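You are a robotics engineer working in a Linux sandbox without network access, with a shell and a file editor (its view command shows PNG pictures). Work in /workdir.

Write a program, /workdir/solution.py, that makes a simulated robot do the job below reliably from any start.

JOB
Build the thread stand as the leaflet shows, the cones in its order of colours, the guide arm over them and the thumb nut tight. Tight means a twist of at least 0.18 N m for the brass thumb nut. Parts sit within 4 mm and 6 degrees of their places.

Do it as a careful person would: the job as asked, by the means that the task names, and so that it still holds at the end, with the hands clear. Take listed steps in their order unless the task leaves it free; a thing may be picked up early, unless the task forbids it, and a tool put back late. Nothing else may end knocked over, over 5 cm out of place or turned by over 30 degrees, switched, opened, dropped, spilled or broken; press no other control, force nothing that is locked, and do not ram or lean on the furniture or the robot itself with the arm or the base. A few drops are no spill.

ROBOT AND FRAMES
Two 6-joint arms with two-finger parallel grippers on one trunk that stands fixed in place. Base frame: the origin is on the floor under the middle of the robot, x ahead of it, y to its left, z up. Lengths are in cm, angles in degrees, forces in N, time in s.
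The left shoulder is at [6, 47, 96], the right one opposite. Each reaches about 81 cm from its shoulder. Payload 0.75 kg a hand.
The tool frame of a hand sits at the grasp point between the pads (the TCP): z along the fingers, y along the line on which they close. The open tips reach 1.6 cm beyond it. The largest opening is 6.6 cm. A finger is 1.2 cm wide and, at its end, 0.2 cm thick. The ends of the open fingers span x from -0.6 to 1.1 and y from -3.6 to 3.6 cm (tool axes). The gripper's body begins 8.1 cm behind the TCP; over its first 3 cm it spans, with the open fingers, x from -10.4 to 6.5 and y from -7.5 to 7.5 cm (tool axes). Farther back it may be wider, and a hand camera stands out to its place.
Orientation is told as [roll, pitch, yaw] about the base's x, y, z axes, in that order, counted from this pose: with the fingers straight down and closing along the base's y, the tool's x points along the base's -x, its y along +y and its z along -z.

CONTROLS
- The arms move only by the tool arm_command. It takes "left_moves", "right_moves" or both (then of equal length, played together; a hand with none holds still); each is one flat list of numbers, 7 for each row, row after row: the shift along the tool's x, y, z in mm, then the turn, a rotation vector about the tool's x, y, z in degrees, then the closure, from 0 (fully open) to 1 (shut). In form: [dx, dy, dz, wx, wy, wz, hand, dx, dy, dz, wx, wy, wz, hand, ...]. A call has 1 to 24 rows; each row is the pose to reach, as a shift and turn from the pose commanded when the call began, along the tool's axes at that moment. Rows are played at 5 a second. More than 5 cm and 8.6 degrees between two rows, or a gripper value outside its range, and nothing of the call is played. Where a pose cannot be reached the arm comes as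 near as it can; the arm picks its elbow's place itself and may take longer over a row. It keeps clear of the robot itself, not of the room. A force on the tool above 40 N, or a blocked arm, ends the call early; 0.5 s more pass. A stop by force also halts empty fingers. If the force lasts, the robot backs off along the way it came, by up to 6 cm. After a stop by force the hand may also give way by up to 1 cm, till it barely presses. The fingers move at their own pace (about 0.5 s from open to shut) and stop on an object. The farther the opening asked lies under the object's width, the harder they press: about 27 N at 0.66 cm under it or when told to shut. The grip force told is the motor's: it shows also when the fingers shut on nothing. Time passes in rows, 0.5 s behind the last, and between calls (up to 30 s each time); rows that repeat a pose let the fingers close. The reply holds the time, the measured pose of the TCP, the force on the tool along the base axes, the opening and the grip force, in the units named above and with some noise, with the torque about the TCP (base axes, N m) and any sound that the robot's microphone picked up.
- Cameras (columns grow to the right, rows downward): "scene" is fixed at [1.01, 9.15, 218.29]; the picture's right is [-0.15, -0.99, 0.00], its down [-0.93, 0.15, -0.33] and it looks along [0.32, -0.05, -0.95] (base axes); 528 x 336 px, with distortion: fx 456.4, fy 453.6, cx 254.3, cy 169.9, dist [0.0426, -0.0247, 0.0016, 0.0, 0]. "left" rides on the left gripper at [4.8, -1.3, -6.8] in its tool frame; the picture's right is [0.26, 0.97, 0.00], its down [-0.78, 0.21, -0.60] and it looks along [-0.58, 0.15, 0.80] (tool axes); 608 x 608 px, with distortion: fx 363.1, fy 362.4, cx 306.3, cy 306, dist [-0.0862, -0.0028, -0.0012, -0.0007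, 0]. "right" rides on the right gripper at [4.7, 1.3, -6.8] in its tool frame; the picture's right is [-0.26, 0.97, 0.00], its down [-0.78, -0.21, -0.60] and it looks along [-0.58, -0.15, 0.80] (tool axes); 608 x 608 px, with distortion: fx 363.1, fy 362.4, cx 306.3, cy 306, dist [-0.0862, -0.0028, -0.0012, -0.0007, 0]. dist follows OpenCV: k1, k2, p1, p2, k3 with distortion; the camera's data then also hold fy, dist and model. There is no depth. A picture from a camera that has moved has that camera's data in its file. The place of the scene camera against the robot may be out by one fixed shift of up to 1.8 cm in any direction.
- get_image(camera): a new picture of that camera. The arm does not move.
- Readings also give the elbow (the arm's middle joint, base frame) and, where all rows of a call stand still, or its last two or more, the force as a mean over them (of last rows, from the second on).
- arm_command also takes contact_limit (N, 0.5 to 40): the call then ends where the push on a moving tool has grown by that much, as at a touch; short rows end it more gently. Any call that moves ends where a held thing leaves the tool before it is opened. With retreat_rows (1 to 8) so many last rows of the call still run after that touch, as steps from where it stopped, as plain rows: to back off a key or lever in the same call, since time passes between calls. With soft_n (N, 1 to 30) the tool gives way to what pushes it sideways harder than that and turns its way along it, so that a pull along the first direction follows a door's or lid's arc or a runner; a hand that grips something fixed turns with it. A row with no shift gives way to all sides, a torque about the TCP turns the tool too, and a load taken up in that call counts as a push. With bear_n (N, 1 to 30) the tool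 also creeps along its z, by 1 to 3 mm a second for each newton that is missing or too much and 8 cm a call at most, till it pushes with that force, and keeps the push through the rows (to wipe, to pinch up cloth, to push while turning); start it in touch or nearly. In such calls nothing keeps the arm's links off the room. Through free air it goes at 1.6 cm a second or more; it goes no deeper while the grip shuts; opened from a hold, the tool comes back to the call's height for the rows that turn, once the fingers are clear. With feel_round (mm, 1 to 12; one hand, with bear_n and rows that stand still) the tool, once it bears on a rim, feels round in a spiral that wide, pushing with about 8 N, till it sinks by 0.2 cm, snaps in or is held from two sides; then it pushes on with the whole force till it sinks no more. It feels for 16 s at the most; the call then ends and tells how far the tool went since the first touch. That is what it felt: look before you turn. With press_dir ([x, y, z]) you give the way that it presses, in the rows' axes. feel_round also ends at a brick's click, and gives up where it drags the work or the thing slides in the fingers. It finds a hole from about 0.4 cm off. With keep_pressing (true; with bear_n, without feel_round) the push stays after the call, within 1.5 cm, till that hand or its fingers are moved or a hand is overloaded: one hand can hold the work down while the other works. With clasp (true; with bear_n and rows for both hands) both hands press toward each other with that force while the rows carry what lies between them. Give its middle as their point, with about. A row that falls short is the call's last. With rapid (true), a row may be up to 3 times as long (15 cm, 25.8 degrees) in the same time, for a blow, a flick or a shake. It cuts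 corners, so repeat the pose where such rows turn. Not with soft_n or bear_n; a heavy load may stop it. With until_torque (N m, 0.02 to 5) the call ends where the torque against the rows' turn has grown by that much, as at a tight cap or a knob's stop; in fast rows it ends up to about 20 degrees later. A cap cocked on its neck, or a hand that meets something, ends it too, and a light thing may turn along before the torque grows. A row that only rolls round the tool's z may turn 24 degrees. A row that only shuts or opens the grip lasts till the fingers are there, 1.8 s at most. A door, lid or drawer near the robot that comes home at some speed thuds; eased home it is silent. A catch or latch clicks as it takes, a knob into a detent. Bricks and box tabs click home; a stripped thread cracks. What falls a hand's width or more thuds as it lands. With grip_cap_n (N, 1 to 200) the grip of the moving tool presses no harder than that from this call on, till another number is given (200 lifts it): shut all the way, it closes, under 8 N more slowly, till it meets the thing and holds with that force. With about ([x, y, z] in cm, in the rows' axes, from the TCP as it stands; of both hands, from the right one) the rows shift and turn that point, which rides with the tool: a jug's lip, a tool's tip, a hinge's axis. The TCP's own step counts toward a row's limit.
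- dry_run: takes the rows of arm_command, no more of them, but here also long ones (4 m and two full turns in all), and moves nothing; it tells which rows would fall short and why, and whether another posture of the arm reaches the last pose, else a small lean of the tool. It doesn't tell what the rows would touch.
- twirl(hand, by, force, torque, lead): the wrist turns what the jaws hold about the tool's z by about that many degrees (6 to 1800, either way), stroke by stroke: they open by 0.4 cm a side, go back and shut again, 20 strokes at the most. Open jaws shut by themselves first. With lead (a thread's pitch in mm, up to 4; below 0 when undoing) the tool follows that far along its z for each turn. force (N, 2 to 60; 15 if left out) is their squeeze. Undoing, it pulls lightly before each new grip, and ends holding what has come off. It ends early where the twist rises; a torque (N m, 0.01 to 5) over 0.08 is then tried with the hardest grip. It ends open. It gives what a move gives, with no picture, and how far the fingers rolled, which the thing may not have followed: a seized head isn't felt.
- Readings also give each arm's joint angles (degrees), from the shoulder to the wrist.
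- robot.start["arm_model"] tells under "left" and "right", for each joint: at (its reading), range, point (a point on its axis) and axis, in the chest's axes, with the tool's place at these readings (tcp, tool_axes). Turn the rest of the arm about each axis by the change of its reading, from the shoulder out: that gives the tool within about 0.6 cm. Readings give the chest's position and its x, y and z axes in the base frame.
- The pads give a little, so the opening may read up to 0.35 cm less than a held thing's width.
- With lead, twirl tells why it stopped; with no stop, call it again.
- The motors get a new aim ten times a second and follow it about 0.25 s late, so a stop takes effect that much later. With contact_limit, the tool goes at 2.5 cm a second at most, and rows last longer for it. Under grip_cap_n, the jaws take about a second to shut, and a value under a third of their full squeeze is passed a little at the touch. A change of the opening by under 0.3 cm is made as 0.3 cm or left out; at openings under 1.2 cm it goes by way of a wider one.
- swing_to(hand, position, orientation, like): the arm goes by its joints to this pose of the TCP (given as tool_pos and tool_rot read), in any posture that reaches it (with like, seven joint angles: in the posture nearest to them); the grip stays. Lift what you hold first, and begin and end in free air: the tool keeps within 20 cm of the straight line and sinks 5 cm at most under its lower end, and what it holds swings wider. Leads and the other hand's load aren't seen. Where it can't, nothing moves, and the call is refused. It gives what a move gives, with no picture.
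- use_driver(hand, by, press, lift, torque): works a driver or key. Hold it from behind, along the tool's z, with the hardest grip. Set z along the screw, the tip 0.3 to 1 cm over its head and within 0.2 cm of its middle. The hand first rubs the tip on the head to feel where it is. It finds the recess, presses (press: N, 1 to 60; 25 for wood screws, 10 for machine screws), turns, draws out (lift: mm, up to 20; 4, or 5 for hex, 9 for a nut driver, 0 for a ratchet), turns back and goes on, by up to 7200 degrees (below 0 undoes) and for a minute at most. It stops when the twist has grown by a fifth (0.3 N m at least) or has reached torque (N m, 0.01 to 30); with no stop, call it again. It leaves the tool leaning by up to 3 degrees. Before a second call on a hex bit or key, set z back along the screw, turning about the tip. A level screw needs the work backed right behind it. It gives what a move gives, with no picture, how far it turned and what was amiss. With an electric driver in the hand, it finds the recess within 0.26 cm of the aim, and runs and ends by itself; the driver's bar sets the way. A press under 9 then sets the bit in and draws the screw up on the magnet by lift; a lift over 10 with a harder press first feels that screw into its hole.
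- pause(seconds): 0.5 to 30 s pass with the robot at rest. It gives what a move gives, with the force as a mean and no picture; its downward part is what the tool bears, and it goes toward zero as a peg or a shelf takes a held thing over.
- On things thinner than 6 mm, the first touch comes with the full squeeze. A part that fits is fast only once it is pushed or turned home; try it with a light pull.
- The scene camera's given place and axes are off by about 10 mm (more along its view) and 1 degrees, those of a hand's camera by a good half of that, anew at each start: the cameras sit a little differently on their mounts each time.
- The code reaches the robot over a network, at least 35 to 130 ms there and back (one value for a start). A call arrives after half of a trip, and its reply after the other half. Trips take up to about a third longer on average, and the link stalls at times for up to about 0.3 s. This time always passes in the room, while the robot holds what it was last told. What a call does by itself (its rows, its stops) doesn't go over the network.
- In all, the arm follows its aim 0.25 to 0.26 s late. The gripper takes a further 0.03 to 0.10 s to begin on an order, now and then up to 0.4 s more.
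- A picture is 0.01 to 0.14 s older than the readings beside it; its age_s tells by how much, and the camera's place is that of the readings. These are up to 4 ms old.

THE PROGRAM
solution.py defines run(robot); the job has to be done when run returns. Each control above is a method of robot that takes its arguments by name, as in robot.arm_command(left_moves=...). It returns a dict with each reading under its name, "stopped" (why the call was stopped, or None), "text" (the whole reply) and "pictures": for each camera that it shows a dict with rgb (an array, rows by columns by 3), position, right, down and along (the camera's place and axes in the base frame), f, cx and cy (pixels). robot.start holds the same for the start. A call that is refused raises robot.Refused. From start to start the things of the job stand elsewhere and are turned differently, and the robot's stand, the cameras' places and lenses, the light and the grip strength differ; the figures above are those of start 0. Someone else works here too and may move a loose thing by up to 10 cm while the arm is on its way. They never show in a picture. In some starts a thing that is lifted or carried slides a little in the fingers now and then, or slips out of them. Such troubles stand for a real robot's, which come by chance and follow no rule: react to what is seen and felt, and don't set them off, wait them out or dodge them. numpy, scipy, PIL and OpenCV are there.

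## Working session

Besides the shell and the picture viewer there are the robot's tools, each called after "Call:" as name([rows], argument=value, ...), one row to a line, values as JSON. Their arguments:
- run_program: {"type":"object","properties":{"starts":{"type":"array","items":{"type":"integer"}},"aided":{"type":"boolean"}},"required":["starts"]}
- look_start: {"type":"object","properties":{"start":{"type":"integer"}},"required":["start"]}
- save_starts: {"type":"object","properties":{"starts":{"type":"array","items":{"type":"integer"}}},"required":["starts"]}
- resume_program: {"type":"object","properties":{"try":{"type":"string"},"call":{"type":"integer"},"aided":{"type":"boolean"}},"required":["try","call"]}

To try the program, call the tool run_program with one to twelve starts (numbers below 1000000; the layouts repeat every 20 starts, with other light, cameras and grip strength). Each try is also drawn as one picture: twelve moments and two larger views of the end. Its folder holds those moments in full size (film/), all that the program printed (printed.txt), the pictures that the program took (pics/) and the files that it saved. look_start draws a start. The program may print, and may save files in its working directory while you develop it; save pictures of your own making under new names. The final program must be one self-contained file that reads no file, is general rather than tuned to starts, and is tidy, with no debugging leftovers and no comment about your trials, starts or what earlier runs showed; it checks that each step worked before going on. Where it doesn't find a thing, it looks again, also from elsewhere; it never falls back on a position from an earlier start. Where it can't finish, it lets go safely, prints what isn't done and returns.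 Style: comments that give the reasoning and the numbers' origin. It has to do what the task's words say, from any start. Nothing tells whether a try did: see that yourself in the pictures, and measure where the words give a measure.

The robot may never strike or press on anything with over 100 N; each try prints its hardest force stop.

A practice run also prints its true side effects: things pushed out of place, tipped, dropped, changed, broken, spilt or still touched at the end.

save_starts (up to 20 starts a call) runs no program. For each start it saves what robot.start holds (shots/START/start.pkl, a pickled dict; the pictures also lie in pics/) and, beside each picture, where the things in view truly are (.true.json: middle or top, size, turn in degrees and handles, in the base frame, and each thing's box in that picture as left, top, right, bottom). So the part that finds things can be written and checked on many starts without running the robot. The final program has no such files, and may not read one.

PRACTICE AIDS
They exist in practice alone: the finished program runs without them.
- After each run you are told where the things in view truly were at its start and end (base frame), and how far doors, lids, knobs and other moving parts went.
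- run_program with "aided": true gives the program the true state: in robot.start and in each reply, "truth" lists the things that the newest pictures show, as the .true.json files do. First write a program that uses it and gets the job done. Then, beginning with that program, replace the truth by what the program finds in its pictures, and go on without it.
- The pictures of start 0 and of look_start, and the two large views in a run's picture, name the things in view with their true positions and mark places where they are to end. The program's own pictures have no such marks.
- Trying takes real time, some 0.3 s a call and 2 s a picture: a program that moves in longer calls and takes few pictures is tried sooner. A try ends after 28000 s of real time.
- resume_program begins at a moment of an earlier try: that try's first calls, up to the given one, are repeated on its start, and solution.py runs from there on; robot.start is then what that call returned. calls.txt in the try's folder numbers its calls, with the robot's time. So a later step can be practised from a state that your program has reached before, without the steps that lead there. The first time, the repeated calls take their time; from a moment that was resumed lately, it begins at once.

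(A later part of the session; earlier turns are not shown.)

```bash
cd /workdir; for s in 106 116; do echo == $s; awk '/^SPANNER/,0' runs/029_start$s/dbg.txt | grep -E "^(SPANNER|STROKE|SLACK|PRINT|   look|   gripped)" | cut -c1-170 | tail -48; done
```

```text
== 106
STROKE #397 0      gap 0.28 [-0.02 -0.02  0.02  0.03  0.03  0.07] z-0.21 (-8.0, [55.4, 5.0, 96.7], [-2.0])
   look #399 skew -0.9 (-8.0, [55.4, 5.0, 96.7], [-2.0]) [-0.07  0.04 -0.05]
   gripped #400 [-0.08  0.03 -0.08]
STROKE #407 0      gap 0.26 [ 0.03  0.02  0.02 -0.02  0.05  0.1 ] z-0.09 (-93.0, [55.4, 5.0, 96.7], [-2.0])
   look #409 skew -0.7 (-93.0, [55.4, 5.0, 96.7], [-2.0]) [-0.09  0.09 -0.16]
   gripped #410 [-0.1   0.08 -0.19]
STROKE #417 0      gap 0.23 [0.07 0.03 0.01 0.04 0.03 0.06] z-0.19 (-177.0, [55.4, 5.0, 96.6], [-1.0])
   look #419 skew -0.6 (-177.0, [55.4, 5.0, 96.6], [-1.0]) [-0.07  0.05 -0.06]
   gripped #420 [-0.13  0.08 -0.08]
STROKE #427 0      gap 0.21 [ 0.07  0.05 -0.01  0.04  0.08  0.1 ] z-0.08 (99.0, [55.4, 5.0, 96.6], [-1.0])
   look #429 skew -0.3 (99.0, [55.4, 5.0, 96.6], [-1.0]) [-0.09  0.11 -0.11]
   gripped #430 [-0.08  0.11 -0.12]
STROKE #437 0      gap 0.18 [0.05 0.03 0.01 0.02 0.08 0.05] z-0.14 (17.0, [55.4, 5.0, 96.6], [-2.0])
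   look #439 skew -0.8 (17.0, [55.4, 5.0, 96.6], [-2.0]) [-0.09  0.01 -0.14]
   gripped #440 [-0.11  0.06 -0.13]
STROKE #447 0      gap 0.16 [-0.04  0.1   0.01  0.02  0.06  0.08] z-0.16 (-67.0, [55.4, 5.0, 96.6], [-1.0])
   look #449 skew -0.3 (-67.0, [55.4, 5.0, 96.6], [-1.0]) [-0.11  0.13 -0.05]
   gripped #450 [-0.14  0.12 -0.07]
STROKE #457 0      gap 0.14 [0.04 0.06 0.03 0.03 0.05 0.09] z-0.04 (-152.0, [55.4, 5.0, 96.5], [-1.0])
   look #459 skew -1.0 (-152.0, [55.4, 5.0, 96.5], [-1.0]) [-0.05  0.02  0.  ]
   gripped #460 [-0.07  0.06 -0.06]
STROKE #467 0      gap 0.10 [0.02 0.   0.11 0.07 0.04 0.09] z-0.16 (120.0, [55.5, 5.0, 96.5], [-4.0])
   look #469 skew -4.1 (120.0, [55.5, 5.0, 96.5], [-4.0]) [ 0.01  0.07 -0.03]
   gripped #470 [ 0.06  0.07 -0.08]
STROKE #476 0 firm gap 0.06 [ 0.07  0.12  0.12  0.28 -0.13] z-0.22 (63.0, [55.3, 5.0, 96.5], [-4.0])
   look #477 skew -3.6 (63.0, [55.3, 5.0, 96.5], [-4.0]) [-0.26  0.24  0.51]
   look #479 skew -3.5 (63.0, [55.3, 5.0, 96.5], [-4.0]) [-0.07  0.07 -0.03]
   gripped #480 [-0.14  0.06 -0.07]
   look #483 skew -1.7 (137.0, [55.3, 5.0, 96.5], [-2.0]) [-0.01  0.06 -0.07]
SLACKENED #483
   look #485 skew -1.5 (137.0, [55.3, 5.0, 96.5], [-2.0]) [-0.06  0.07 -0.03]
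   gripped #486 [-0.06  0.08 -0.03]
STROKE #494 0 firm gap 0.08 [ 0.05  0.01  0.04 -0.07  0.24  0.34] z-0.04 (60.0, [55.3, 5.0, 96.5], [-2.0])
   look #495 skew -2.3 (60.0, [55.3, 5.0, 96.5], [-2.0]) [ 0.01  0.17 -0.09]
   look #497 skew -2.4 (60.0, [55.3, 5.0, 96.5], [-2.0]) [-0.08  0.02 -0.11]
   gripped #498 [-0.11  0.07 -0.12]
STROKE #504 1 firm gap 0.05 [ 0.19  0.02  0.28  0.13 -0.22] z-0.19 (59.0, [55.4, 5.0, 96.5], [-2.0])
   look #505 skew -2.1 (59.0, [55.4, 5.0, 96.5], [-2.0]) [ 0.03  0.16 -0.2 ]
   look #507 skew -2.2 (59.0, [55.4, 5.0, 96.5], [-2.0]) [-0.13  0.12 -0.04]
   gripped #508 [-0.15  0.16 -0.11]
STROKE #514 1 firm gap 0.04 [ 0.2   0.08  0.26  0.14 -0.18] z-0.11 (58.0, [55.3, 5.0, 96.5], [-2.0])
   look #515 skew -2.3 (58.0, [55.3, 5.0, 96.5], [-2.0]) [-0.19  0.15 -0.11]
   look #517 skew -2.4 (58.0, [55.3, 5.0, 96.5], [-2.0]) [-0.03 -0.07 -0.01]
   gripped #518 [-0.12  0.01 -0.04]
STROKE #524 1 firm gap 0.04 [ 0.22  0.07  0.33  0.15 -0.17] z-0.09 (58.0, [55.3, 5.0, 96.5], [-2.0])
   look #525 skew -2.3 (58.0, [55.3, 5.0, 96.5], [-2.0]) [ 0.05  0.25 -0.06]
PRINT #527 the thumb nut holds a twist of 0.26 N m
PRINT #535 ['spindle: 0 of 3 in place', 'dish: 0 of 3 in place', 'sleeve: 0 of 3 in place', 'cone: 0 of 3 in place'] -2.348615889592253
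== 116
STROKE #312 0      gap 0.32 [0.04 0.03 0.02 0.02 0.03 0.06 0.03 0.06] z-0.27 (46.0, [50.2, 5.0, 96.7], [0.0])
   look #314 skew 0.1 (46.0, [50.2, 5.0, 96.7], [0.0]) [-0.01  0.06 -0.16]
   gripped #315 [-0.03  0.09 -0.19]
STROKE #324 0      gap 0.28 [ 0.01  0.03 -0.03 -0.01  0.01  0.03  0.05  0.06] z-0.19 (-72.0, [50.3, 5.0, 96.7], [0.0])
   look #326 skew -0.1 (-72.0, [50.3, 5.0, 96.7], [0.0]) [ 0.07  0.02 -0.19]
   gripped #327 [ 0.08  0.04 -0.18]
STROKE #336 0      gap 0.25 [ 0.02  0.05 -0.06  0.02  0.01 -0.01 -0.01  0.05] z-0.04 (169.0, [50.2, 4.8, 96.7], [0.0])
   look #338 skew 0.4 (169.0, [50.2, 4.8, 96.7], [0.0]) [-0.04 -0.14 -0.07]
   gripped #339 [-0.07 -0.1  -0.1 ]
STROKE #348 0      gap 0.22 [-0.    0.02 -0.01 -0.01 -0.05  0.04  0.05  0.07] z-0.15 (51.0, [50.3, 5.0, 96.6], [0.0])
   look #350 skew -0.3 (51.0, [50.3, 5.0, 96.6], [0.0]) [ 0.11  0.11 -0.04]
   gripped #351 [ 0.1   0.14 -0.06]
STROKE #360 0      gap 0.19 [0.01 0.05 0.05 0.05 0.03 0.03 0.02 0.08] z-0.09 (-67.0, [50.3, 4.8, 96.6], [0.0])
   look #362 skew 0.1 (-67.0, [50.3, 4.8, 96.6], [0.0]) [-0.13 -0.11 -0.03]
   gripped #363 [-0.11 -0.09 -0.05]
STROKE #372 0      gap 0.15 [0.   0.03 0.03 0.04 0.06 0.02 0.03 0.05] z-0.21 (175.0, [50.3, 5.0, 96.6], [0.0])
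   look #374 skew 0.2 (175.0, [50.3, 5.0, 96.6], [0.0]) [0.   0.08 0.01]
   gripped #375 [-0.02  0.09  0.  ]
STROKE #384 0      gap 0.12 [ 0.    0.01 -0.    0.02  0.07  0.04  0.04  0.05] z-0.04 (58.0, [50.3, 5.0, 96.5], [0.0])
   look #386 skew -0.3 (58.0, [50.3, 5.0, 96.5], [0.0]) [ 0.15  0.02 -0.09]
   gripped #387 [ 0.13  0.03 -0.16]
STROKE #396 0      gap 0.07 [-0.01  0.04  0.02  0.05  0.08  0.08  0.01  0.03] z0.07 (-59.0, [50.3, 5.0, 96.5], [-3.0])
   look #398 skew -3.6 (-59.0, [50.3, 5.0, 96.5], [-3.0]) [-0.03  0.04  0.06]
   gripped #399 [-0.03  0.07  0.03]
STROKE #405 0 firm gap 0.03 [0.08 0.18 0.27 0.67 0.01] z-0.04 (-110.0, [50.2, 5.0, 96.5], [-8.0])
   look #406 skew -7.7 (-110.0, [50.2, 5.0, 96.5], [-8.0]) [-0.05  0.04  0.7 ]
   look #408 skew -7.7 (-110.0, [50.2, 5.0, 96.5], [-8.0]) [ 0.16 -0.13  0.08]
   gripped #409 [ 0.07 -0.16 -0.01]
   look #412 skew -1.2 (-2.0, [50.4, 5.0, 96.5], [-1.0]) [ 0.09 -0.05  0.1 ]
SLACKENED #412
   look #414 skew -1.2 (-2.0, [50.4, 5.0, 96.5], [-1.0]) [ 0.06 -0.04 -0.  ]
   gripped #415 [ 0.03 -0.03 -0.03]
STROKE #424 0 firm gap 0.03 [ 0.01  0.01  0.02  0.02  0.04  0.23  0.38 -0.41] z-0.02 (-97.0, [50.4, 5.0, 96.5], [-3.0])
   look #425 skew -3.2 (-97.0, [50.4, 5.0, 96.5], [-3.0]) [ 0.13  0.04 -0.08]
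   look #427 skew -3.3 (-97.0, [50.4, 5.0, 96.5], [-3.0]) [-0.08 -0.04 -0.04]
   gripped #428 [-0.06 -0.   -0.08]
STROKE #434 2 firm gap 0.01 [ 0.32  0.29  0.16  0.18 -0.34] z-0.11 (-104.0, [50.3, 5.0, 96.5], [-3.0])
   look #435 skew -3.2 (-104.0, [50.3, 5.0, 96.5], [-3.0]) [-0.01 -0.1  -0.11]
   look #437 skew -3.1 (-104.0, [50.3, 5.0, 96.5], [-3.0]) [ 0.01 -0.02 -0.08]
   gripped #438 [-0.01  0.02 -0.11]
STROKE #444 2 firm gap 0.01 [ 0.11  0.31  0.09  0.41 -0.28] z-0.04 (-106.0, [50.3, 5.0, 96.5], [-3.0])
   look #445 skew -3.1 (-106.0, [50.3, 5.0, 96.5], [-3.0]) [-0.03  0.07 -0.07]
   look #447 skew -2.9 (-106.0, [50.3, 5.0, 96.5], [-3.0]) [-0.07  0.04 -0.01]
   gripped #448 [-0.07  0.06 -0.03]
STROKE #454 2 firm gap 0.01 [ 0.04  0.41  0.12  0.39 -0.28] z0.01 (-108.0, [50.3, 5.0, 96.5], [-3.0])
   look #455 skew -3.3 (-108.0, [50.3, 5.0, 96.5], [-3.0]) [-0.02  0.13  0.  ]
PRINT #457 the thumb nut holds a twist of 0.38 N m
PRINT #464 ['spindle: 0 of 3 in place', 'dish: 0 of 3 in place', 'sleeve: 0 of 3 in place', 'cone: 0 of 3 in place'] -3.2786385911973923
```

```bash
cd /workdir; s=103; awk '/^SPANNER/,0' runs/029_start$s/dbg.txt | grep -E "^(SPANNER|STROKE|SLACK|PRINT|   look|   gripped)" | cut -c1-150 | tail -75; grep -c "   look" runs/029_start$s/dbg.txt; grep -c "^STROKE" runs/029_start$s/dbg.txt
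```

```text
   gripped #438 [ 0.04  0.13 -0.05]
STROKE #443 0      gap 0.15 [-0.    0.02  0.04  0.09] z-0.05 (161.0, [60.2, 0.0, 96.7], [0.0])
   look #445 skew -0.1 (161.0, [60.2, 0.0, 96.7], [0.0]) [-0.01  0.11  0.04]
   gripped #446 [-0.    0.04  0.01]
STROKE #451 0      gap 0.14 [ 0.06  0.   -0.09  0.08] z-0.04 (114.0, [60.2, 0.0, 96.7], [0.0])
   look #453 skew -0.0 (114.0, [60.2, 0.0, 96.7], [0.0]) [ 0.02 -0.09  0.13]
   gripped #454 [-0.05 -0.05  0.11]
STROKE #460 0 firm gap 0.12 [0.56 0.11 0.08 0.01] z-0.11 (65.0, [60.4, 0.0, 96.6], [1.0])
   look #461 skew 1.5 (65.0, [60.4, 0.0, 96.6], [1.0]) [-0.    0.05  0.69]
   look #463 skew 1.2 (65.0, [60.4, 0.0, 96.6], [1.0]) [ 0.04  0.03 -0.09]
   gripped #464 [-0.04 -0.02 -0.11]
STROKE #469 0      gap 0.10 [0.02 0.01 0.05 0.02] z-0.19 (16.0, [60.4, 0.0, 96.6], [-2.0])
   look #471 skew -1.7 (16.0, [60.4, 0.0, 96.6], [-2.0]) [-0.03 -0.03 -0.  ]
   gripped #472 [-0.09 -0.17 -0.01]
STROKE #477 0      gap 0.09 [0.   0.02 0.01 0.06] z-0.03 (-31.0, [60.3, 0.0, 96.6], [-1.0])
   look #479 skew -0.9 (-31.0, [60.3, 0.0, 96.6], [-1.0]) [-0.06  0.15 -0.02]
   gripped #480 [-0.09  0.1  -0.04]
STROKE #485 0      gap 0.07 [0.08 0.01 0.02 0.08] z-0.04 (-80.0, [60.3, 0.0, 96.6], [0.0])
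   look #487 skew -0.5 (-80.0, [60.3, 0.0, 96.6], [0.0]) [ 0.   -0.04  0.  ]
   gripped #488 [-0.   -0.08 -0.02]
STROKE #493 0      gap 0.06 [0.07 0.02 0.04 0.07] z0.03 (-128.0, [60.2, 0.0, 96.6], [0.0])
   look #495 skew -0.0 (-128.0, [60.2, 0.0, 96.6], [0.0]) [-0.02  0.    0.01]
   gripped #496 [-0.02 -0.04 -0.02]
STROKE #501 0      gap 0.05 [ 0.08  0.01 -0.03 -0.17] z-0.02 (-177.0, [60.2, 0.1, 96.6], [0.0])
   look #503 skew -0.0 (-177.0, [60.2, 0.1, 96.6], [0.0]) [0.08 0.1  0.19]
   gripped #504 [0.05 0.09 0.16]
STROKE #509 0      gap 0.04 [ 0.04  0.03 -0.02  0.07] z0.18 (134.0, [60.3, 0.0, 96.6], [-1.0])
   look #511 skew -0.7 (134.0, [60.3, 0.0, 96.6], [-1.0]) [0.08 0.01 0.27]
   gripped #512 [-0.    0.01  0.25]
STROKE #517 0      gap 0.02 [-0.14  0.01  0.03  0.04] z0.26 (88.0, [60.2, 0.0, 96.5], [0.0])
   look #519 skew -0.0 (88.0, [60.2, 0.0, 96.5], [0.0]) [-0.02  0.01  0.4 ]
   look #522 skew -0.1 (88.0, [60.2, 0.0, 96.5], [0.0]) [ 0.08  0.01 -0.1 ]
   gripped #523 [ 0.01 -0.02 -0.12]
STROKE #528 0      gap 0.02 [0.04 0.02 0.05 0.06] z-0.34 (38.0, [60.3, 0.0, 96.5], [0.0])
   look #530 skew -0.5 (38.0, [60.3, 0.0, 96.5], [0.0]) [-0.04 -0.06  0.18]
   gripped #531 [-0.12  0.    0.15]
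STROKE #536 0      gap 0.00 [0.07 0.04 0.04 0.07] z0.15 (-10.0, [60.2, 0.0, 96.5], [-1.0])
   look #538 skew -0.8 (-10.0, [60.2, 0.0, 96.5], [-1.0]) [ 0.05  0.02 -0.13]
   gripped #539 [-0.05 -0.04 -0.16]
STROKE #544 0      gap -0.01 [ 0.05 -0.01  0.02  0.08] z-0.13 (-59.0, [60.2, 0.0, 96.5], [-1.0])
   look #546 skew -0.9 (-59.0, [60.2, 0.0, 96.5], [-1.0]) [ 0.05  0.01 -0.12]
   gripped #547 [ 0.02 -0.03 -0.15]
STROKE #552 0      gap -0.02 [0.07 0.06 0.18 0.05] z-0.14 (-93.0, [60.4, 0.0, 96.5], [0.0])
   look #554 skew 0.1 (-93.0, [60.4, 0.0, 96.5], [0.0]) [ 0.14  0.07 -0.19]
   gripped #555 [ 0.04  0.08 -0.22]
PRINT #560 the right arm was stopped: stopped in row 3 (right hand): the held thing left the tool; the commanded pose is now the measured one
SPANNER right 50 [65.62 53.37 41.12 28.87 16.62]
   look #568 skew -0.9 (-102.0, [60.2, 0.0, 96.5], [-1.0]) [-0.17  0.26 -3.59]
   look #586 skew -1.0 (-102.0, [60.2, 0.0, 96.5], [-1.0]) [-0.11  0.11 -0.05]
   gripped #587 [-0.1   0.08 -0.03]
STROKE #593 0 firm gap -0.02 [0.25 0.36 0.22 0.14] z-0.07 (-117.0, [60.2, 0.0, 96.5], [-1.0])
   look #594 skew -0.8 (-117.0, [60.2, 0.0, 96.5], [-1.0]) [ 0.18  0.05 -0.01]
   look #596 skew -1.1 (-117.0, [60.2, 0.0, 96.5], [-1.0]) [-0.03  0.05 -0.18]
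   gripped #597 [-0.03  0.03 -0.22]
PRINT #601 the right arm was stopped: stopped in row 3 (right hand): the held thing left the tool; the commanded pose is now the measured one
SPANNER left 50 [-16.14 -28.39 -40.64 -52.89 -65.14]
   look #607 skew -0.8 (-119.0, [60.2, 0.1, 96.5], [-1.0]) [-0.09  0.12 -3.55]
   look #625 skew -1.1 (-119.0, [60.2, 0.1, 96.5], [-1.0]) [-0.04  0.06  0.19]
   gripped #626 [-0.04  0.07  0.22]
STROKE #632 0 firm gap -0.02 [0.38 0.12 0.31 0.26] z-0.07 (-123.0, [60.4, 0.0, 96.5], [-1.0])
   look #633 skew -1.4 (-123.0, [60.4, 0.0, 96.5], [-1.0]) [ 0.11 -0.16 -0.07]
   look #635 skew -1.8 (-123.0, [60.4, 0.0, 96.5], [-1.0]) [-0.05  0.01 -0.07]
   gripped #636 [-0.02  0.12  0.  ]
STROKE #642 0 firm gap -0.01 [0.42 0.15 0.27 0.27] z-0.05 (-124.0, [60.4, 0.0, 96.5], [-2.0])
   look #643 skew -1.7 (-124.0, [60.4, 0.0, 96.5], [-2.0]) [ 0.1  -0.03 -0.01]
   look #645 skew -1.9 (-124.0, [60.4, 0.0, 96.5], [-2.0]) [-0.1  -0.   -0.16]
   gripped #646 [-0.12 -0.02 -0.19]
STROKE #652 0 firm gap 0.01 [0.34 0.17 0.23 0.31] z-0.21 (-125.0, [60.4, 0.0, 96.5], [-1.0])
   look #653 skew -1.5 (-125.0, [60.4, 0.0, 96.5], [-1.0]) [ 0.07  0.08 -0.23]
   look #655 skew -1.8 (-125.0, [60.4, 0.0, 96.5], [-1.0]) [ 0.07 -0.01 -0.11]
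   gripped #656 [ 0.12 -0.01 -0.1 ]
STROKE #662 0 firm gap 0.00 [0.46 0.19 0.07 0.29] z-0.13 (-126.0, [60.3, 0.0, 96.5], [-2.0])
   look #663 skew -1.6 (-126.0, [60.3, 0.0, 96.5], [-2.0]) [-0.21  0.1  -0.12]
PRINT #665 the thumb nut holds a twist of 0.34 N m
PRINT #673 ['spindle: 0 of 3 in place', 'dish: 0 of 3 in place', 'sleeve: 0 of 3 in place', 'cone: 0 of 3 in place'] -1.5764050883586265
62
50
```

```bash
cd /workdir; ls; ls dev src; wc -l src/*.py; cat dev/mk.sh; cat dev/sm.sh
```

```text
__pycache__
dev
layouts.txt
pics
runs
shots
solution.py
src
start0
v
dev:
all.sh
ba.py
camfits.pkl
cams.pkl
core.py
dbg.py
devlib.py
dims.json
dr.py
e1.py
e2.py
e3.py
e4.py
ed.py
ent.py
ep.py
ev.py
fv.py
jl.py
lay.pkl
lay.py
lay2.py
lg.py
lib.py
load.py
m0.py
m1.py
m2.py
m3.py
m4.py
m5.py
m6.py
m7.py
m8.py
m9.py
mk.sh
models.py
mont.py
ms.py
ns.py
nutlib.py
o1.txt
o2.txt
ov.py
plot.py
pv.py
r1.py
r2.py
rerun.py
s1.py
s2.py
s3.py
s4.py
s5.py
s6.py
s7.py
shape.py
sm.sh
smoke.py
sv.py
t0.py
t1.py
t10.py
t2.py
t3.py
t4.py
t5.py
t6.py
t7.py
t8.py
t9.py
things9.pkl
tw.py

src:
a_geometry.py
b_shapes.py
c_vision.py
d_belief.py
e_scene.py
f_arm.py
g_room.py
h_plan.py
i_job.py
j_nut.py
k_build.py
   197 src/a_geometry.py
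   206 src/b_shapes.py
   210 src/c_vision.py
   187 src/d_belief.py
   325 src/e_scene.py
   193 src/f_arm.py
   154 src/g_room.py
   130 src/h_plan.py
   322 src/i_job.py
   135 src/j_nut.py
   371 src/k_build.py
  2430 total
#!/bin/bash
cat /workdir/src/*.py /workdir/dev/dbg.py /workdir/dev/$1.py > /workdir/solution.py; python -m py_compile /workdir/solution.py
#!/bin/bash
# summary of a batch: troubles and counts
for d in /workdir/runs/$1_*; do f=$d/dbg.txt; echo "== $(basename $d) stirs $(grep -c '  STIR' $f) lineups $(grep -c '  LINEUP' $f) takes $(grep -c '^TAKE' $f) jumps $(grep -c '^JUMP' $f) refused $(grep -c '^REFUSED' $f) $(tail -1 $f | cut -c1-60)"; grep -E "^(STOPPED|LOSE|MOVED|CRASH|SOUND)" $f | cut -c1-150 | head -${2:-6}; done
```

```bash
cd /workdir; cat src/j_nut.py src/k_build.py
```

```text
# ---------------------------------------------------------------------------------------------
# Screwing the thumb nut down
# ---------------------------------------------------------------------------------------------

TIGHT = 0.18  # N m, as the job says


class Spanner:
    """The nut is too far out for an upright hand, so a tilted one swings round the stud in strokes.

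    The pads limit the twist. They slip on the nut at about 0.01 N m for each newton of grip, which is
    enough for the job and too little to harm an M6 thread."""
    # With the pads' middle under 0.95 cm up the nut, the finger tips drag the guide arm along; over 2 cm they miss the nut.
    GRIP, HOME = Grip((0, 0, 1.4), 2.74), MAST_SHOULDER + HUB_TOP
    FIRM = 0.12  # N m; twice what it takes to turn the nut while it runs free
    ASKEW = 3.5  # degrees; with the mast's lean, that takes the guide arm's middle 3 mm from its place

    def __init__(self, hands, nut):
        """Choose the arm and tilt for a wide swing with little tilt, and mark the headings along it at which the twist is read."""
        self.hands, self.nut, self.guide, room = hands, nut, hands.scene.one(GUIDE), hands.room_at(nut.seat)
        options = [(sweep(arm, room, self.GRIP, nut.seat.at(self.HOME), tilt), arm, tilt) for arm in hands.arms for tilt in TILTS]
        options = [(headings, arm, tilt) for headings, arm, tilt in options
                   if len(headings) > 4 and stance(arm, room, self.GRIP, nut.place, np.median(headings), tilt, hover(NUT, self.GRIP))]
        if not options:
            raise Trouble("neither hand can turn the thumb nut")
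        headings, self.arm, self.tilt = max(options, key=lambda option: np.ptp(option[0]) - 2.2 * option[2])
        # The twist swings up and down with the knurls every 30 degrees, so it takes four readings 14 degrees apart to tell it.
        self.marks = np.linspace(headings[0], headings[-1], max(round(np.ptp(headings) / 14), 4) + 1)
        self.middle, self.gap = np.mean(headings), 0.0

    def at(self, heading, shift=(0, 0, 0)):
        return pose(None, shift) @ self.GRIP.tool(self.nut.place, heading, self.tilt)

    @property
    def heading(self):
        return bearing(self.arm.tool[:3, 2] - self.arm.tool[:3, 0])

    def turn_to(self, heading, shift=(0, 0, 0)):
        """Swing round the stud; gives the twist about it that is read at the end (N m)."""
        arm, turn = self.arm, wrapped(heading - self.heading)
        headings = self.heading + np.linspace(0, turn, math.floor(abs(turn) / 7.5) + 2)[1:]
        reply = arm.follow([self.at(heading, shift) for heading in headings], free=arm.opening > 0)
        lever = (arm.tool[:3, 3] - self.nut.place[:3, 3]) / 100
        return reply[arm.side + "_torque"][2] + np.cross(lever, reply[arm.side + "_wrist_force"])[2]

    def look(self):
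        """See how far the nut still is over the guide arm's hub, and how the guide arm is turned."""
        self.hands.scene.jostle(self.nut.seat.parent)
        self.guide.loosen(spread(0, [0, 0, 2]))
        for doubt in (0.03, 0.3):
            self.nut.loosen(spread([0, 0, doubt], 0))
            if self.hands.sees(self.nut, self.arm):
                self.gap = self.hands.offset(self.nut, self.nut.seat)[0][2] - self.HOME
                return
        raise Trouble("the thumb nut doesn't show on the stud")

    def grip_at(self, mark):
        """A stretched arm overdoes small corrections, so a miss is made good by a new swing with another aim."""
        arm, trim = self.arm, np.zeros(3)
        for _ in range(5):
            self.turn_to(mark, trim)
            self.look()
            miss = arm.miss(self.at(mark), PAD)[:3]
            if np.abs(miss).max() < 0.33:
                arm.set_opening(0)
                if abs(arm.miss(self.at(mark), PAD)[2]) < 0.45 and self.GRIP.fits(arm.width):
                    return
                self.let_go()
            trim += 0.7 * miss
            self.turn_to(mark + math.copysign(22, self.middle - mark), trim)
        raise Trouble("the fingers don't get a fair grip on the thumb nut")

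    def let_go(self):
        self.arm.set_opening(self.GRIP.width + SLACK)

    def idle_stroke(self):
        """What the joints' own friction reads as at the marks."""
        self.turn_to(self.marks[0])
        return [self.turn_to(mark) for mark in self.marks[1:]]

    def stroke(self, first, idle):
        """Grip at a mark and turn till the swing ends, the nut stands or it walks out between the pads.
        Gives the last four twists if they are firm."""
        arm, twists = self.arm, []
        self.grip_at(self.marks[first])
        width, push = arm.width, -0.25 * UP * (self.gap > 0.35)  # the push makes the thread take hold
        for mark, friction in zip(self.marks[first + 1:], idle[first:]):
            twists.append(self.turn_to(mark, push) - friction)
            firm = sum(twists[-4:]) / 4 > self.FIRM
            if (firm and len(twists) > 3) or arm.width < width - 0.15:
                break
        if firm:
            self.turn_to(self.heading + 2.5, push)  # takes the mast back to the middle of its play
        else:
            self.nut.place = raised(self.nut.place, -THREAD * (self.marks[first] - mark) / 360 * (self.gap > 0))
        self.let_go()
        return twists[-4:] * int(firm)

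    def straighten(self):
        """If the guide arm has been clamped askew, slacken the nut until its own weight squares it on the
        mast again; tells whether that was needed."""
        for strokes in range(5):
            self.look()
            if abs(self.hands.skew(self.guide)) < self.ASKEW or self.gap > 0.3:
                break
            self.grip_at(self.marks[-1])
            self.turn_to(self.marks[0])
            self.let_go()
        return strokes > 0

    def screw_down(self):
        """Gives the twist that the nut has withstood on the guide arm."""
        hands, arm = self.hands, self.arm
        hands.part, arm.grip = self.nut, self.GRIP
        hands.park(hands.other(arm))
        hands.travel(arm, arm.joints_for(self.at(self.middle, UP * hover(NUT, self.GRIP))))
        self.let_go()
        self.look()
        arm.settle(self.at(self.middle), 0.2, PAD, speed=5)
        idle = np.median([self.idle_stroke() for _ in range(3)], 0)
        twists, twist, slackenings = [], 0.0, 0  # the twists of the latest strokes, as long as each was firm
        for _ in range(round(1.5 * (self.nut.seat.height - self.HOME) / THREAD * 360 / np.ptp(self.marks)) + 20):
            latest = self.stroke((len(self.marks) - 5) // 2 * bool(twists), idle)
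            twists = twists + latest if latest else []
            if twists and slackenings < 3 and self.straighten():
                twists, slackenings = [], slackenings + 1
            # The thread keeps the highest twist that it has had. A single reading may be 0.04 N m off, so a fifth of them have to vouch for it.
            twist = np.quantile(twists, 0.8) if len(twists) > 15 and self.gap < 0.3 else 0.0
            if twist > TIGHT + 0.04 or len(twists) > 31:
                break
        self.turn_to(self.middle)
        arm.rise(hover(NUT, self.GRIP))
        return twist


# ---------------------------------------------------------------------------------------------
# The job
# ---------------------------------------------------------------------------------------------

BOSSES, SOCKET = [(0, PITCH), (0, 0), (0, -PITCH)], [(SOCKET_X, 0)]
# The leaflet's steps in their order: each kind's places on the base, left to right, and its height there.
STEPS = {SPINDLE: (BOSSES, PLATE_TOP), DISH: (BOSSES, BOSS_TOP), SLEEVE: (BOSSES, BOSS_TOP + DISH_TOP),
         CONE: (BOSSES, BOSS_TOP + DISH_FLOOR), MAST: (SOCKET, PLATE_TOP), GUIDE: (SOCKET, PLATE_TOP + MAST_SHOULDER),
         NUT: (SOCKET, PLATE_TOP + STUD_TOP - NUT_COLLAR)}
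SPARE_TRIES = 8  # for each step, beyond one for each part
AWKWARD = 7.0  # the cost of a carry above which it pays to look for one in two stages


class Job(Hands):
    def __init__(self, robot):
        super().__init__(robot)
        self.seats, self.tight = {}, False
        self.roomy = {}  # the places at which loose parts have been found to have room enough

    def lookouts(self):
        """Go through the lookouts, with a picture at each."""
        for arm in self.arms:
            self.park(self.other(arm))
            arm.set_opening(OPEN)
            for lookout in LOOKOUTS:
                self.travel(arm, self.posture(arm, *lookout))
                self.look(arm)
                yield lookout

    def survey(self):
        scene = self.scene
        for arm in self.arms:
            arm.line(raised(arm.tool, max(33 - arm.tool[2, 3], 0.5)))
        for _ in self.lookouts():
            pass
        for kind in (BASE, RACK):
            if not self.find(kind):
                raise Trouble(f"the {kind.name} isn't to be seen")
        if not self.search(lambda: scene.all(LEAFLET), apply(scene.one(BASE).place, [15, 0, 10])):
            raise Trouble("the leaflet isn't to be seen")
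        for kind in SOUGHT:
            self.find(kind)
        self.park(self.arms[1])
        for _ in range(4):
            if scene.leaflet_hues is None:
                self.look_at(self.arms[0], [apply(scene.one(LEAFLET).place @ LEAFLET_FACE, [0, 10.5, 5])], distances=(35,), anew=True)
        if scene.leaflet_hues is None:
            raise Trouble("the leaflet's colours can't be read")
        self.stock_rack()

    def stock_rack(self):
        """The rack looks the same from both ends; the mast, which towers over one of them, tells them apart."""
        rack = self.scene.one(RACK)
        arm = min(self.arms, key=lambda arm: np.linalg.norm(rack.place[:3, 3] - arm.kin.shoulder))
        for _ in range(4):
            shot = self.look_at(arm, [apply(rack.place, [0, y, 11]) for y in (-7, 7)], distances=(30,), across=rack.place[:3, 1], anew=True)
            ends = [Seat(rack, pose(None, [0, way * RACK_MAST, 0]), RACK_FLOOR) for way in (1, -1)] if shot else []
            supports = [self.scene.fit(shot, end.linked, MAST.shape, None, self.scene.screens(shot), IN_A_HOLE)[0].support for end in ends]
            if shot and max(supports) > 0.45 and np.ptp(supports) > 0.12:
                break
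        else:
            raise Trouble("the mast isn't to be seen in the rack")
        rack.place = rack.place @ pose(rz(180 * np.argmax(supports)))
        for kind, y in [(SPINDLE, y) for y in RACK_SPINDLES] + [(MAST, RACK_MAST)]:
            seat = Seat(rack, pose(None, [0, y, 0]), RACK_FLOOR, RACK_TOP)
            place, link = seat.linked()
            thing = self.scene.add(kind, place, IN_A_HOLE, link)
            thing.seat = seat
            self.scene.measure(shot, thing)

    def search(self, found, near=None):
        """Look round a point, then all over the bench, until `found()` holds."""
        for arm in 2 * sorted(self.arms, key=lambda arm: np.linalg.norm(near - arm.kin.shoulder)) if near is not None else ():
            if not found():
                self.look_at(arm, [near], distances=(25, 33), dips=(40, 60), anew=True)
        lookouts = self.lookouts()
        while not found() and next(lookouts, None):
            pass
        return found()

    def find(self, kind):
        """See to it that all things of a kind are accounted for."""
        near = next((apply(stray.place, UP) for stray in self.scene.strays(kind)), None)
        return self.search(lambda: self.scene.count(kind) == SOUGHT[kind][0], near)

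    def occupant(self, seat):
        return next((thing for thing in self.scene.things if thing.seat is seat), None)

    def nominal(self, kind):
        """Where the parts of a kind are to end."""
        spots, height = STEPS[kind]
        return [self.scene.one(BASE).place @ pose(None, [*spot, height]) for spot in spots]

    def make_seats(self, kind):
        """Rods go into the base; all else goes onto a rod, which may lean a little."""
        base, (spots, height) = self.scene.one(BASE), STEPS[kind]
        if kind in RODS:
            return [Seat(base, pose(None, [*spot, 0]), height, BOSS_TOP if kind is SPINDLE else SOCKET_TOP) for spot in spots]
        if spots is BOSSES:
            return [Seat(self.occupant(seat), np.eye(4), height - PLATE_TOP, SPINDLE_TOP) for seat in self.seats[SPINDLE]]
        mast = self.occupant(self.seats[MAST][0])
        yaw = bearing((inv(mast.place) @ base.place)[:3, 0])
        entries = (STUD_TOP, TENON_TOP) if kind is GUIDE else (STUD_TOP,)
        return [Seat(mast, pose(rz(yaw - wrapped(yaw, 90))), height - PLATE_TOP, *entries)]

    def taking(self, thing, but=(), to_come=()):
        return stances(self.arms, self.room_at(thing.seat, [thing, *but], to_come), thing.kind, thing.place, thing.seat)

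    def giving(self, kind, seat):
        return stances(self.arms, self.room_at(seat), kind, seat.place, seat)

    def bare_spots(self, thing):
        """Places on the bench where a part fits with room for the fingers, those in front of the base first."""
        kind, room = thing.kind, Room(self.scene, [thing], to_come=[(k, place) for k in STEPS for place in self.nominal(k)])
        best = apply(self.scene.one(BASE).place, [-14, 0, 0])[:2]
        on_the_bench = cv2.morphologyEx(self.scene.bare.astype(np.uint8), cv2.MORPH_CLOSE, np.ones((3, 3))) & (GRID[..., 0] > 26)
        outline = kind.shape.points[::5] * [1, 1, 0]
        for yaw in np.arange(0, kind.symmetry or 1, 30):
            mask = footprint(kind, yaw, 1.5)
            cover = cv2.filter2D(on_the_bench.astype(np.float32), -1, mask / mask.sum(), borderType=cv2.BORDER_CONSTANT)
            cells, chosen = GRID[::3, ::3][cover[::3, ::3] > 0.97], []
            for cell in sorted(cells, key=lambda cell: np.linalg.norm(cell - best)):
                place = pose(rz(yaw), [*cell, 0])
                if (all(np.linalg.norm(cell - other) > 6 for other in chosen)
                        and room.distances(np.c_[apply(place, outline), np.zeros(len(outline))]).min() > 3):
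                    chosen.append(cell)
                    yield Seat(None, place, 0.0)
                    if len(chosen) == (3 if kind.symmetry else 8):
                        break

    def best_relay(self, thing, taking, giving=None, to_come=()):
        """The cheapest first stage of a carry that goes on to `giving`: its total cost, its spot and its stances."""
        room, options = Room(self.scene, [thing], to_come=to_come), [(np.inf, None, None, None)]
        for spot in self.bare_spots(thing) if taking and thing.kind not in RODS else ():
            there = stances(self.arms, room, thing.kind, spot.place)
            cost, first, second = best_carry(taking, there)
            options.append((cost + best_carry(there, giving or there)[0], spot, first, second))
        return min(options, key=lambda option: option[0])

    def carry(self, thing, seat, taking, giving):
        """Take a part and put it on a seat. If it won't go on, back off and come anew, watched from elsewhere."""
        arm = giving.arm
        arm.set_opening(min(arm.opening, taking.grip.width + SLACK))
        self.travel(arm, taking.joints[-1])
        self.post_watcher(thing, seat, giving, taking.joints[:1])
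        self.take(thing, taking)
        for last in (False, False, True):
            try:
                seen = self.put(seat, giving)
                break
            except Trouble as trouble:
                if last or isinstance(trouble, Slipped) or not arm.load:
                    raise
                print(f"{trouble}; trying again")
            self.back_off(arm)
            giving = self.stance_in_hand(arm, [seat])[1]
            self.post_watcher(thing, seat, giving, across=rz(giving.heading)[:, 0])
        if seat.parent:
            self.verify(thing, seat, seen)

    def stance_in_hand(self, arm, seats):
        """The first of the seats that a part can be brought to as it now sits between the pads, and the stance for it."""
        thing = arm.load
        self.check_load(arm, None, 0.1, 1.5)
        tilt = math.degrees(math.atan2(-thing.place[0, 2], -thing.place[2, 2]))
        for seat in seats:
            option = best_stance(arm, self.room_at(seat), thing.kind, arm.grip, seat.place, tilt, max(hover(thing.kind, arm.grip), clearing(seat)))
            if option:
                return seat, option
        raise Trouble(f"the {arm.side} arm can't set the {thing.kind.name} down as it holds it")

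    def verify(self, thing, seat, seen):
        """The part has to show on its seat, within the job's 4 mm and 6 degrees less the doubt of the sighting."""
        sightings = thing.sightings - seen
        if not seen:
            thing.loosen(spread([0.2, 0.2, 0.5], [2, 2, 0]))
        if not self.search(lambda: thing.sightings > sightings, seat.place[:3, 3]):
            self.lose(thing)
            raise Trouble(f"the {thing.kind.name} isn't on its seat")
        foot, lean = self.offset(thing, seat)
        # A rod's foot shows poorly, but within 1 cm of a hole and as low as its floor it can only be in it.
        if np.linalg.norm(foot[:2]) > (1.0 if thing.kind in RODS else 0.35) or not -0.7 < foot[2] - seat.height < 0.3 or lean > 5:
            thing.seat = Seat(seat.parent, seat.frame, foot[2], *seat.entries)
            raise Trouble(f"the {thing.kind.name} doesn't sit right")
        if thing.kind in RODS:
            self.scene.bed(thing)

    def lose(self, thing):
        """A part that has fallen is somewhere on the bench, most likely under where it was."""
        place = thing.world
        thing.move_to(pose(rz(bearing(place[:3, 0])), [*place[:2, 3], 0]), None, spread([1, 1, 0.01], [0.1, 0.1, 5]))
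        thing.seat, thing.misses = None, 1

    def let_fall(self, arm):
        """A part that slips out right over the seat it came from or goes to is caught by it, which is yet to be seen."""
        thing, arm.load = arm.load, None
        self.lose(thing)
        for seat in filter(None, [arm.source, *self.seats.get(thing.kind, [])]):
            if not self.occupant(seat) and np.linalg.norm((seat.place - thing.place)[:2, 3]) < 1.5:
                thing.move_to(*seat.linked(), IN_A_HOLE)
                thing.seat, thing.misses = seat, 1

    def back_off(self, arm):
        """Straight up is free wherever the hands work: rods, holes and parts all stand upright."""
        if not arm.load:
            arm.set_opening(max(arm.width, arm.grip.width) + SLACK if arm.closure > 0.99 else arm.opening)
        for _ in range(6):
            to_things, to_other = self.room_for(arm).gaps(arm, arm.q, arm.width, loaded=True)
            if to_things < 2 and to_other > 0:
                arm.rise(2.5)

    def set_down(self, arm):
        """Put what a hand holds back into the rack, or on the bare bench."""
        thing = arm.load
        seat, giving = self.stance_in_hand(arm, [arm.source] if thing.kind in RODS else self.bare_spots(thing))
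        self.post_watcher(thing, seat, giving)
        self.put(seat, giving)

    def empty_hands(self):
        for arm in self.arms:
            try:
                arm.check_grip()
            except Slipped:
                self.let_fall(arm)
            self.back_off(arm)
        for arm in self.arms:
            if arm.load:
                self.set_down(arm)
        if self.part and self.part.seat and self.part.misses:
            self.verify(self.part, self.part.seat, False)

    def suits(self, thing, seat):
        """A part that hangs on a seat has to be put right there; a cone goes where the leaflet shows its colour."""
        def hangs_on(part):
            return bool(part.seat) and part.seat.parent is seat.parent and part.seat.frame is seat.frame

        if any(map(hangs_on, self.scene.all(thing.kind))):
            return hangs_on(thing)
        if thing.kind is CONE:
            return np.argmax(np.array(self.scene.leaflet_hues) @ thing.hue) == self.seats[CONE].index(seat)
        return True

    def advance(self, kind, seats):
        """Bring one part of a kind onto one of the open seats, or a stage nearer to it."""
        scene = self.scene
        if kind in SOUGHT:
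            self.find(kind)
        parts = [thing for thing in scene.all(kind) if thing.seat not in self.seats[kind] and thing not in scene.strays(kind)]
        taking, giving = {thing: self.taking(thing) for thing in parts}, {seat: self.giving(kind, seat) for seat in seats}
        carries = {(thing, seat): best_carry(taking[thing], giving[seat]) for thing in parts for seat in seats if self.suits(thing, seat)}
        if not carries:
            raise Trouble(f"no {kind.name} is to be found for the open seats")
        # Parts are dealt out to the seats as a whole, so that no hard pair is left over for the end.
        deals = [[pair for pair in zip(order, seats) if pair in carries] for order in itertools.permutations(parts + [None] * len(seats), len(seats))]
        deal = min(deals, key=lambda deal: sum(min(carries[pair][0], 2 * AWKWARD) - 100 for pair in deal))
        # The seat that is hardest to reach is served first, while its neighbours are low.
        thing, seat = max(deal, key=lambda pair: (carries[pair][2].cost if carries[pair][2] else -1 - (not taking[pair[0]])))
        cost, first, second = carries[thing, seat]
        if cost > AWKWARD:
            relay = self.best_relay(thing, taking[thing], giving[seat])
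            if relay[0] + 1 < cost:
                return self.carry(thing, *relay[1:])
        if not first:
            return self.make_room(thing)
        self.carry(thing, seat, first, second)

    def make_room(self, thing):
        """Move a loose neighbour that keeps the fingers from a part."""
        loose = [other for other in self.scene.things if other.kind in STEPS and not other.seat and other is not thing]
        for other in sorted(loose, key=lambda other: np.linalg.norm(other.place[:3, 3] - thing.place[:3, 3]))[:2]:
            if len(self.taking(thing, [other])) > len(self.taking(thing)):
                relay = self.best_relay(other, self.taking(other))
                if relay[1]:
                    return self.carry(other, *relay[1:])
        raise Trouble(f"neither hand can get the {thing.kind.name} to its seat")

    def clear_ahead(self, kind):
        """Move away, while they can still be reached, the later parts that the growing stand would hem in."""
        order = list(STEPS)
        for thing in self.scene.things:
            judged = np.linalg.norm(thing.place[:3, 3] - self.roomy.get(thing, np.inf)) < 1.5
            if thing.kind in order[order.index(kind) + 1:] and not (thing.seat or thing.misses or judged):
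                earlier = order[:order.index(thing.kind)]
                gone = [other for other in self.scene.things if other.kind in earlier]
                to_come = [(k, place) for k in earlier + [thing.kind] * (STEPS[thing.kind][0] is BOSSES) for place in self.nominal(k)]
                later = min((option.cost for option in self.taking(thing, gone, to_come).values()), default=np.inf)
                if later > 3:
                    taking = self.taking(thing)
                    relay = self.best_relay(thing, taking, to_come=to_come)
                    if not relay[1] or relay[2].cost + 1 > later:
                        continue
                    self.carry(thing, *relay[1:])
                self.roomy[thing] = thing.place[:3, 3].copy()

    def persist(self, done, act, tries):
        """Act until a step is done. After any trouble the hands are emptied and the bench is seen afresh."""
        upset = False
        for _ in range(tries):
            try:
                if upset:
                    self.empty_hands()
                upset = False
                if done():
                    return
                act()
            except Trouble as trouble:
                print(trouble)
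                upset = True
        if upset or not done():
            raise Trouble("too many tries have failed")

    def install(self, kind):
        seats = self.seats[kind] = self.make_seats(kind)

        def act():
            self.clear_ahead(kind)
            self.advance(kind, [seat for seat in seats if not self.occupant(seat)])

        self.persist(lambda: all(map(self.occupant, seats)), act, len(seats) + SPARE_TRIES)

    def tighten(self):
        seat = self.seats[NUT][0]
        if not self.occupant(seat):
            return self.install(NUT)
        twist = Spanner(self, self.occupant(seat)).screw_down()
        if twist < TIGHT:
            raise Trouble("the thumb nut hasn't come down tight on the guide arm")
        self.tight, seat.height = True, Spanner.HOME
        print(f"the thumb nut holds a twist of {twist:.2f} N m")

    def build(self):
        self.persist(lambda: self.scene.all(MAST), self.survey, 3)
        for kind in STEPS:
            self.install(kind)
        self.persist(lambda: self.tight, self.tighten, 5)

    def undone(self):
        """What is missing or out of place, as last seen."""
        faults = []
        for kind, (spots, _) in STEPS.items():
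            right = 0
            for seat in filter(self.occupant, self.seats.get(kind, [])):
                foot, lean = self.offset(self.occupant(seat), seat)
                right += np.linalg.norm(foot - seat.height * UP) < 0.4 and max(lean, abs(self.skew(self.occupant(seat)))) < 6
            if right < len(spots):
                faults.append(f"{kind.name}: {right} of {len(spots)} in place")
        return faults + ["the thumb nut isn't tight"] * (not self.tight)

    def finish(self):
        """Empty the hands, look the stand over and take the arms out of the way."""
        def look_over():
            for arm in self.arms if self.scene.all(BASE) else ():
                self.look_at(arm, [apply(self.scene.one(BASE).place, [2, 0, z]) for z in (3, 22)], distances=(36,), dips=(25, 40))
                self.park(arm)

        for action in (self.empty_hands, self.empty_hands, look_over):
            try:
                action()
            except Trouble as trouble:
                print(trouble)


def run(robot):
    job = Job(robot)
    try:
        job.build()
    except Trouble as trouble:
        print(f"giving up: {trouble}")
    job.finish()
    faults = job.undone()
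    print("not done: " + "; ".join(faults) if faults else "the thread stand is built")
```

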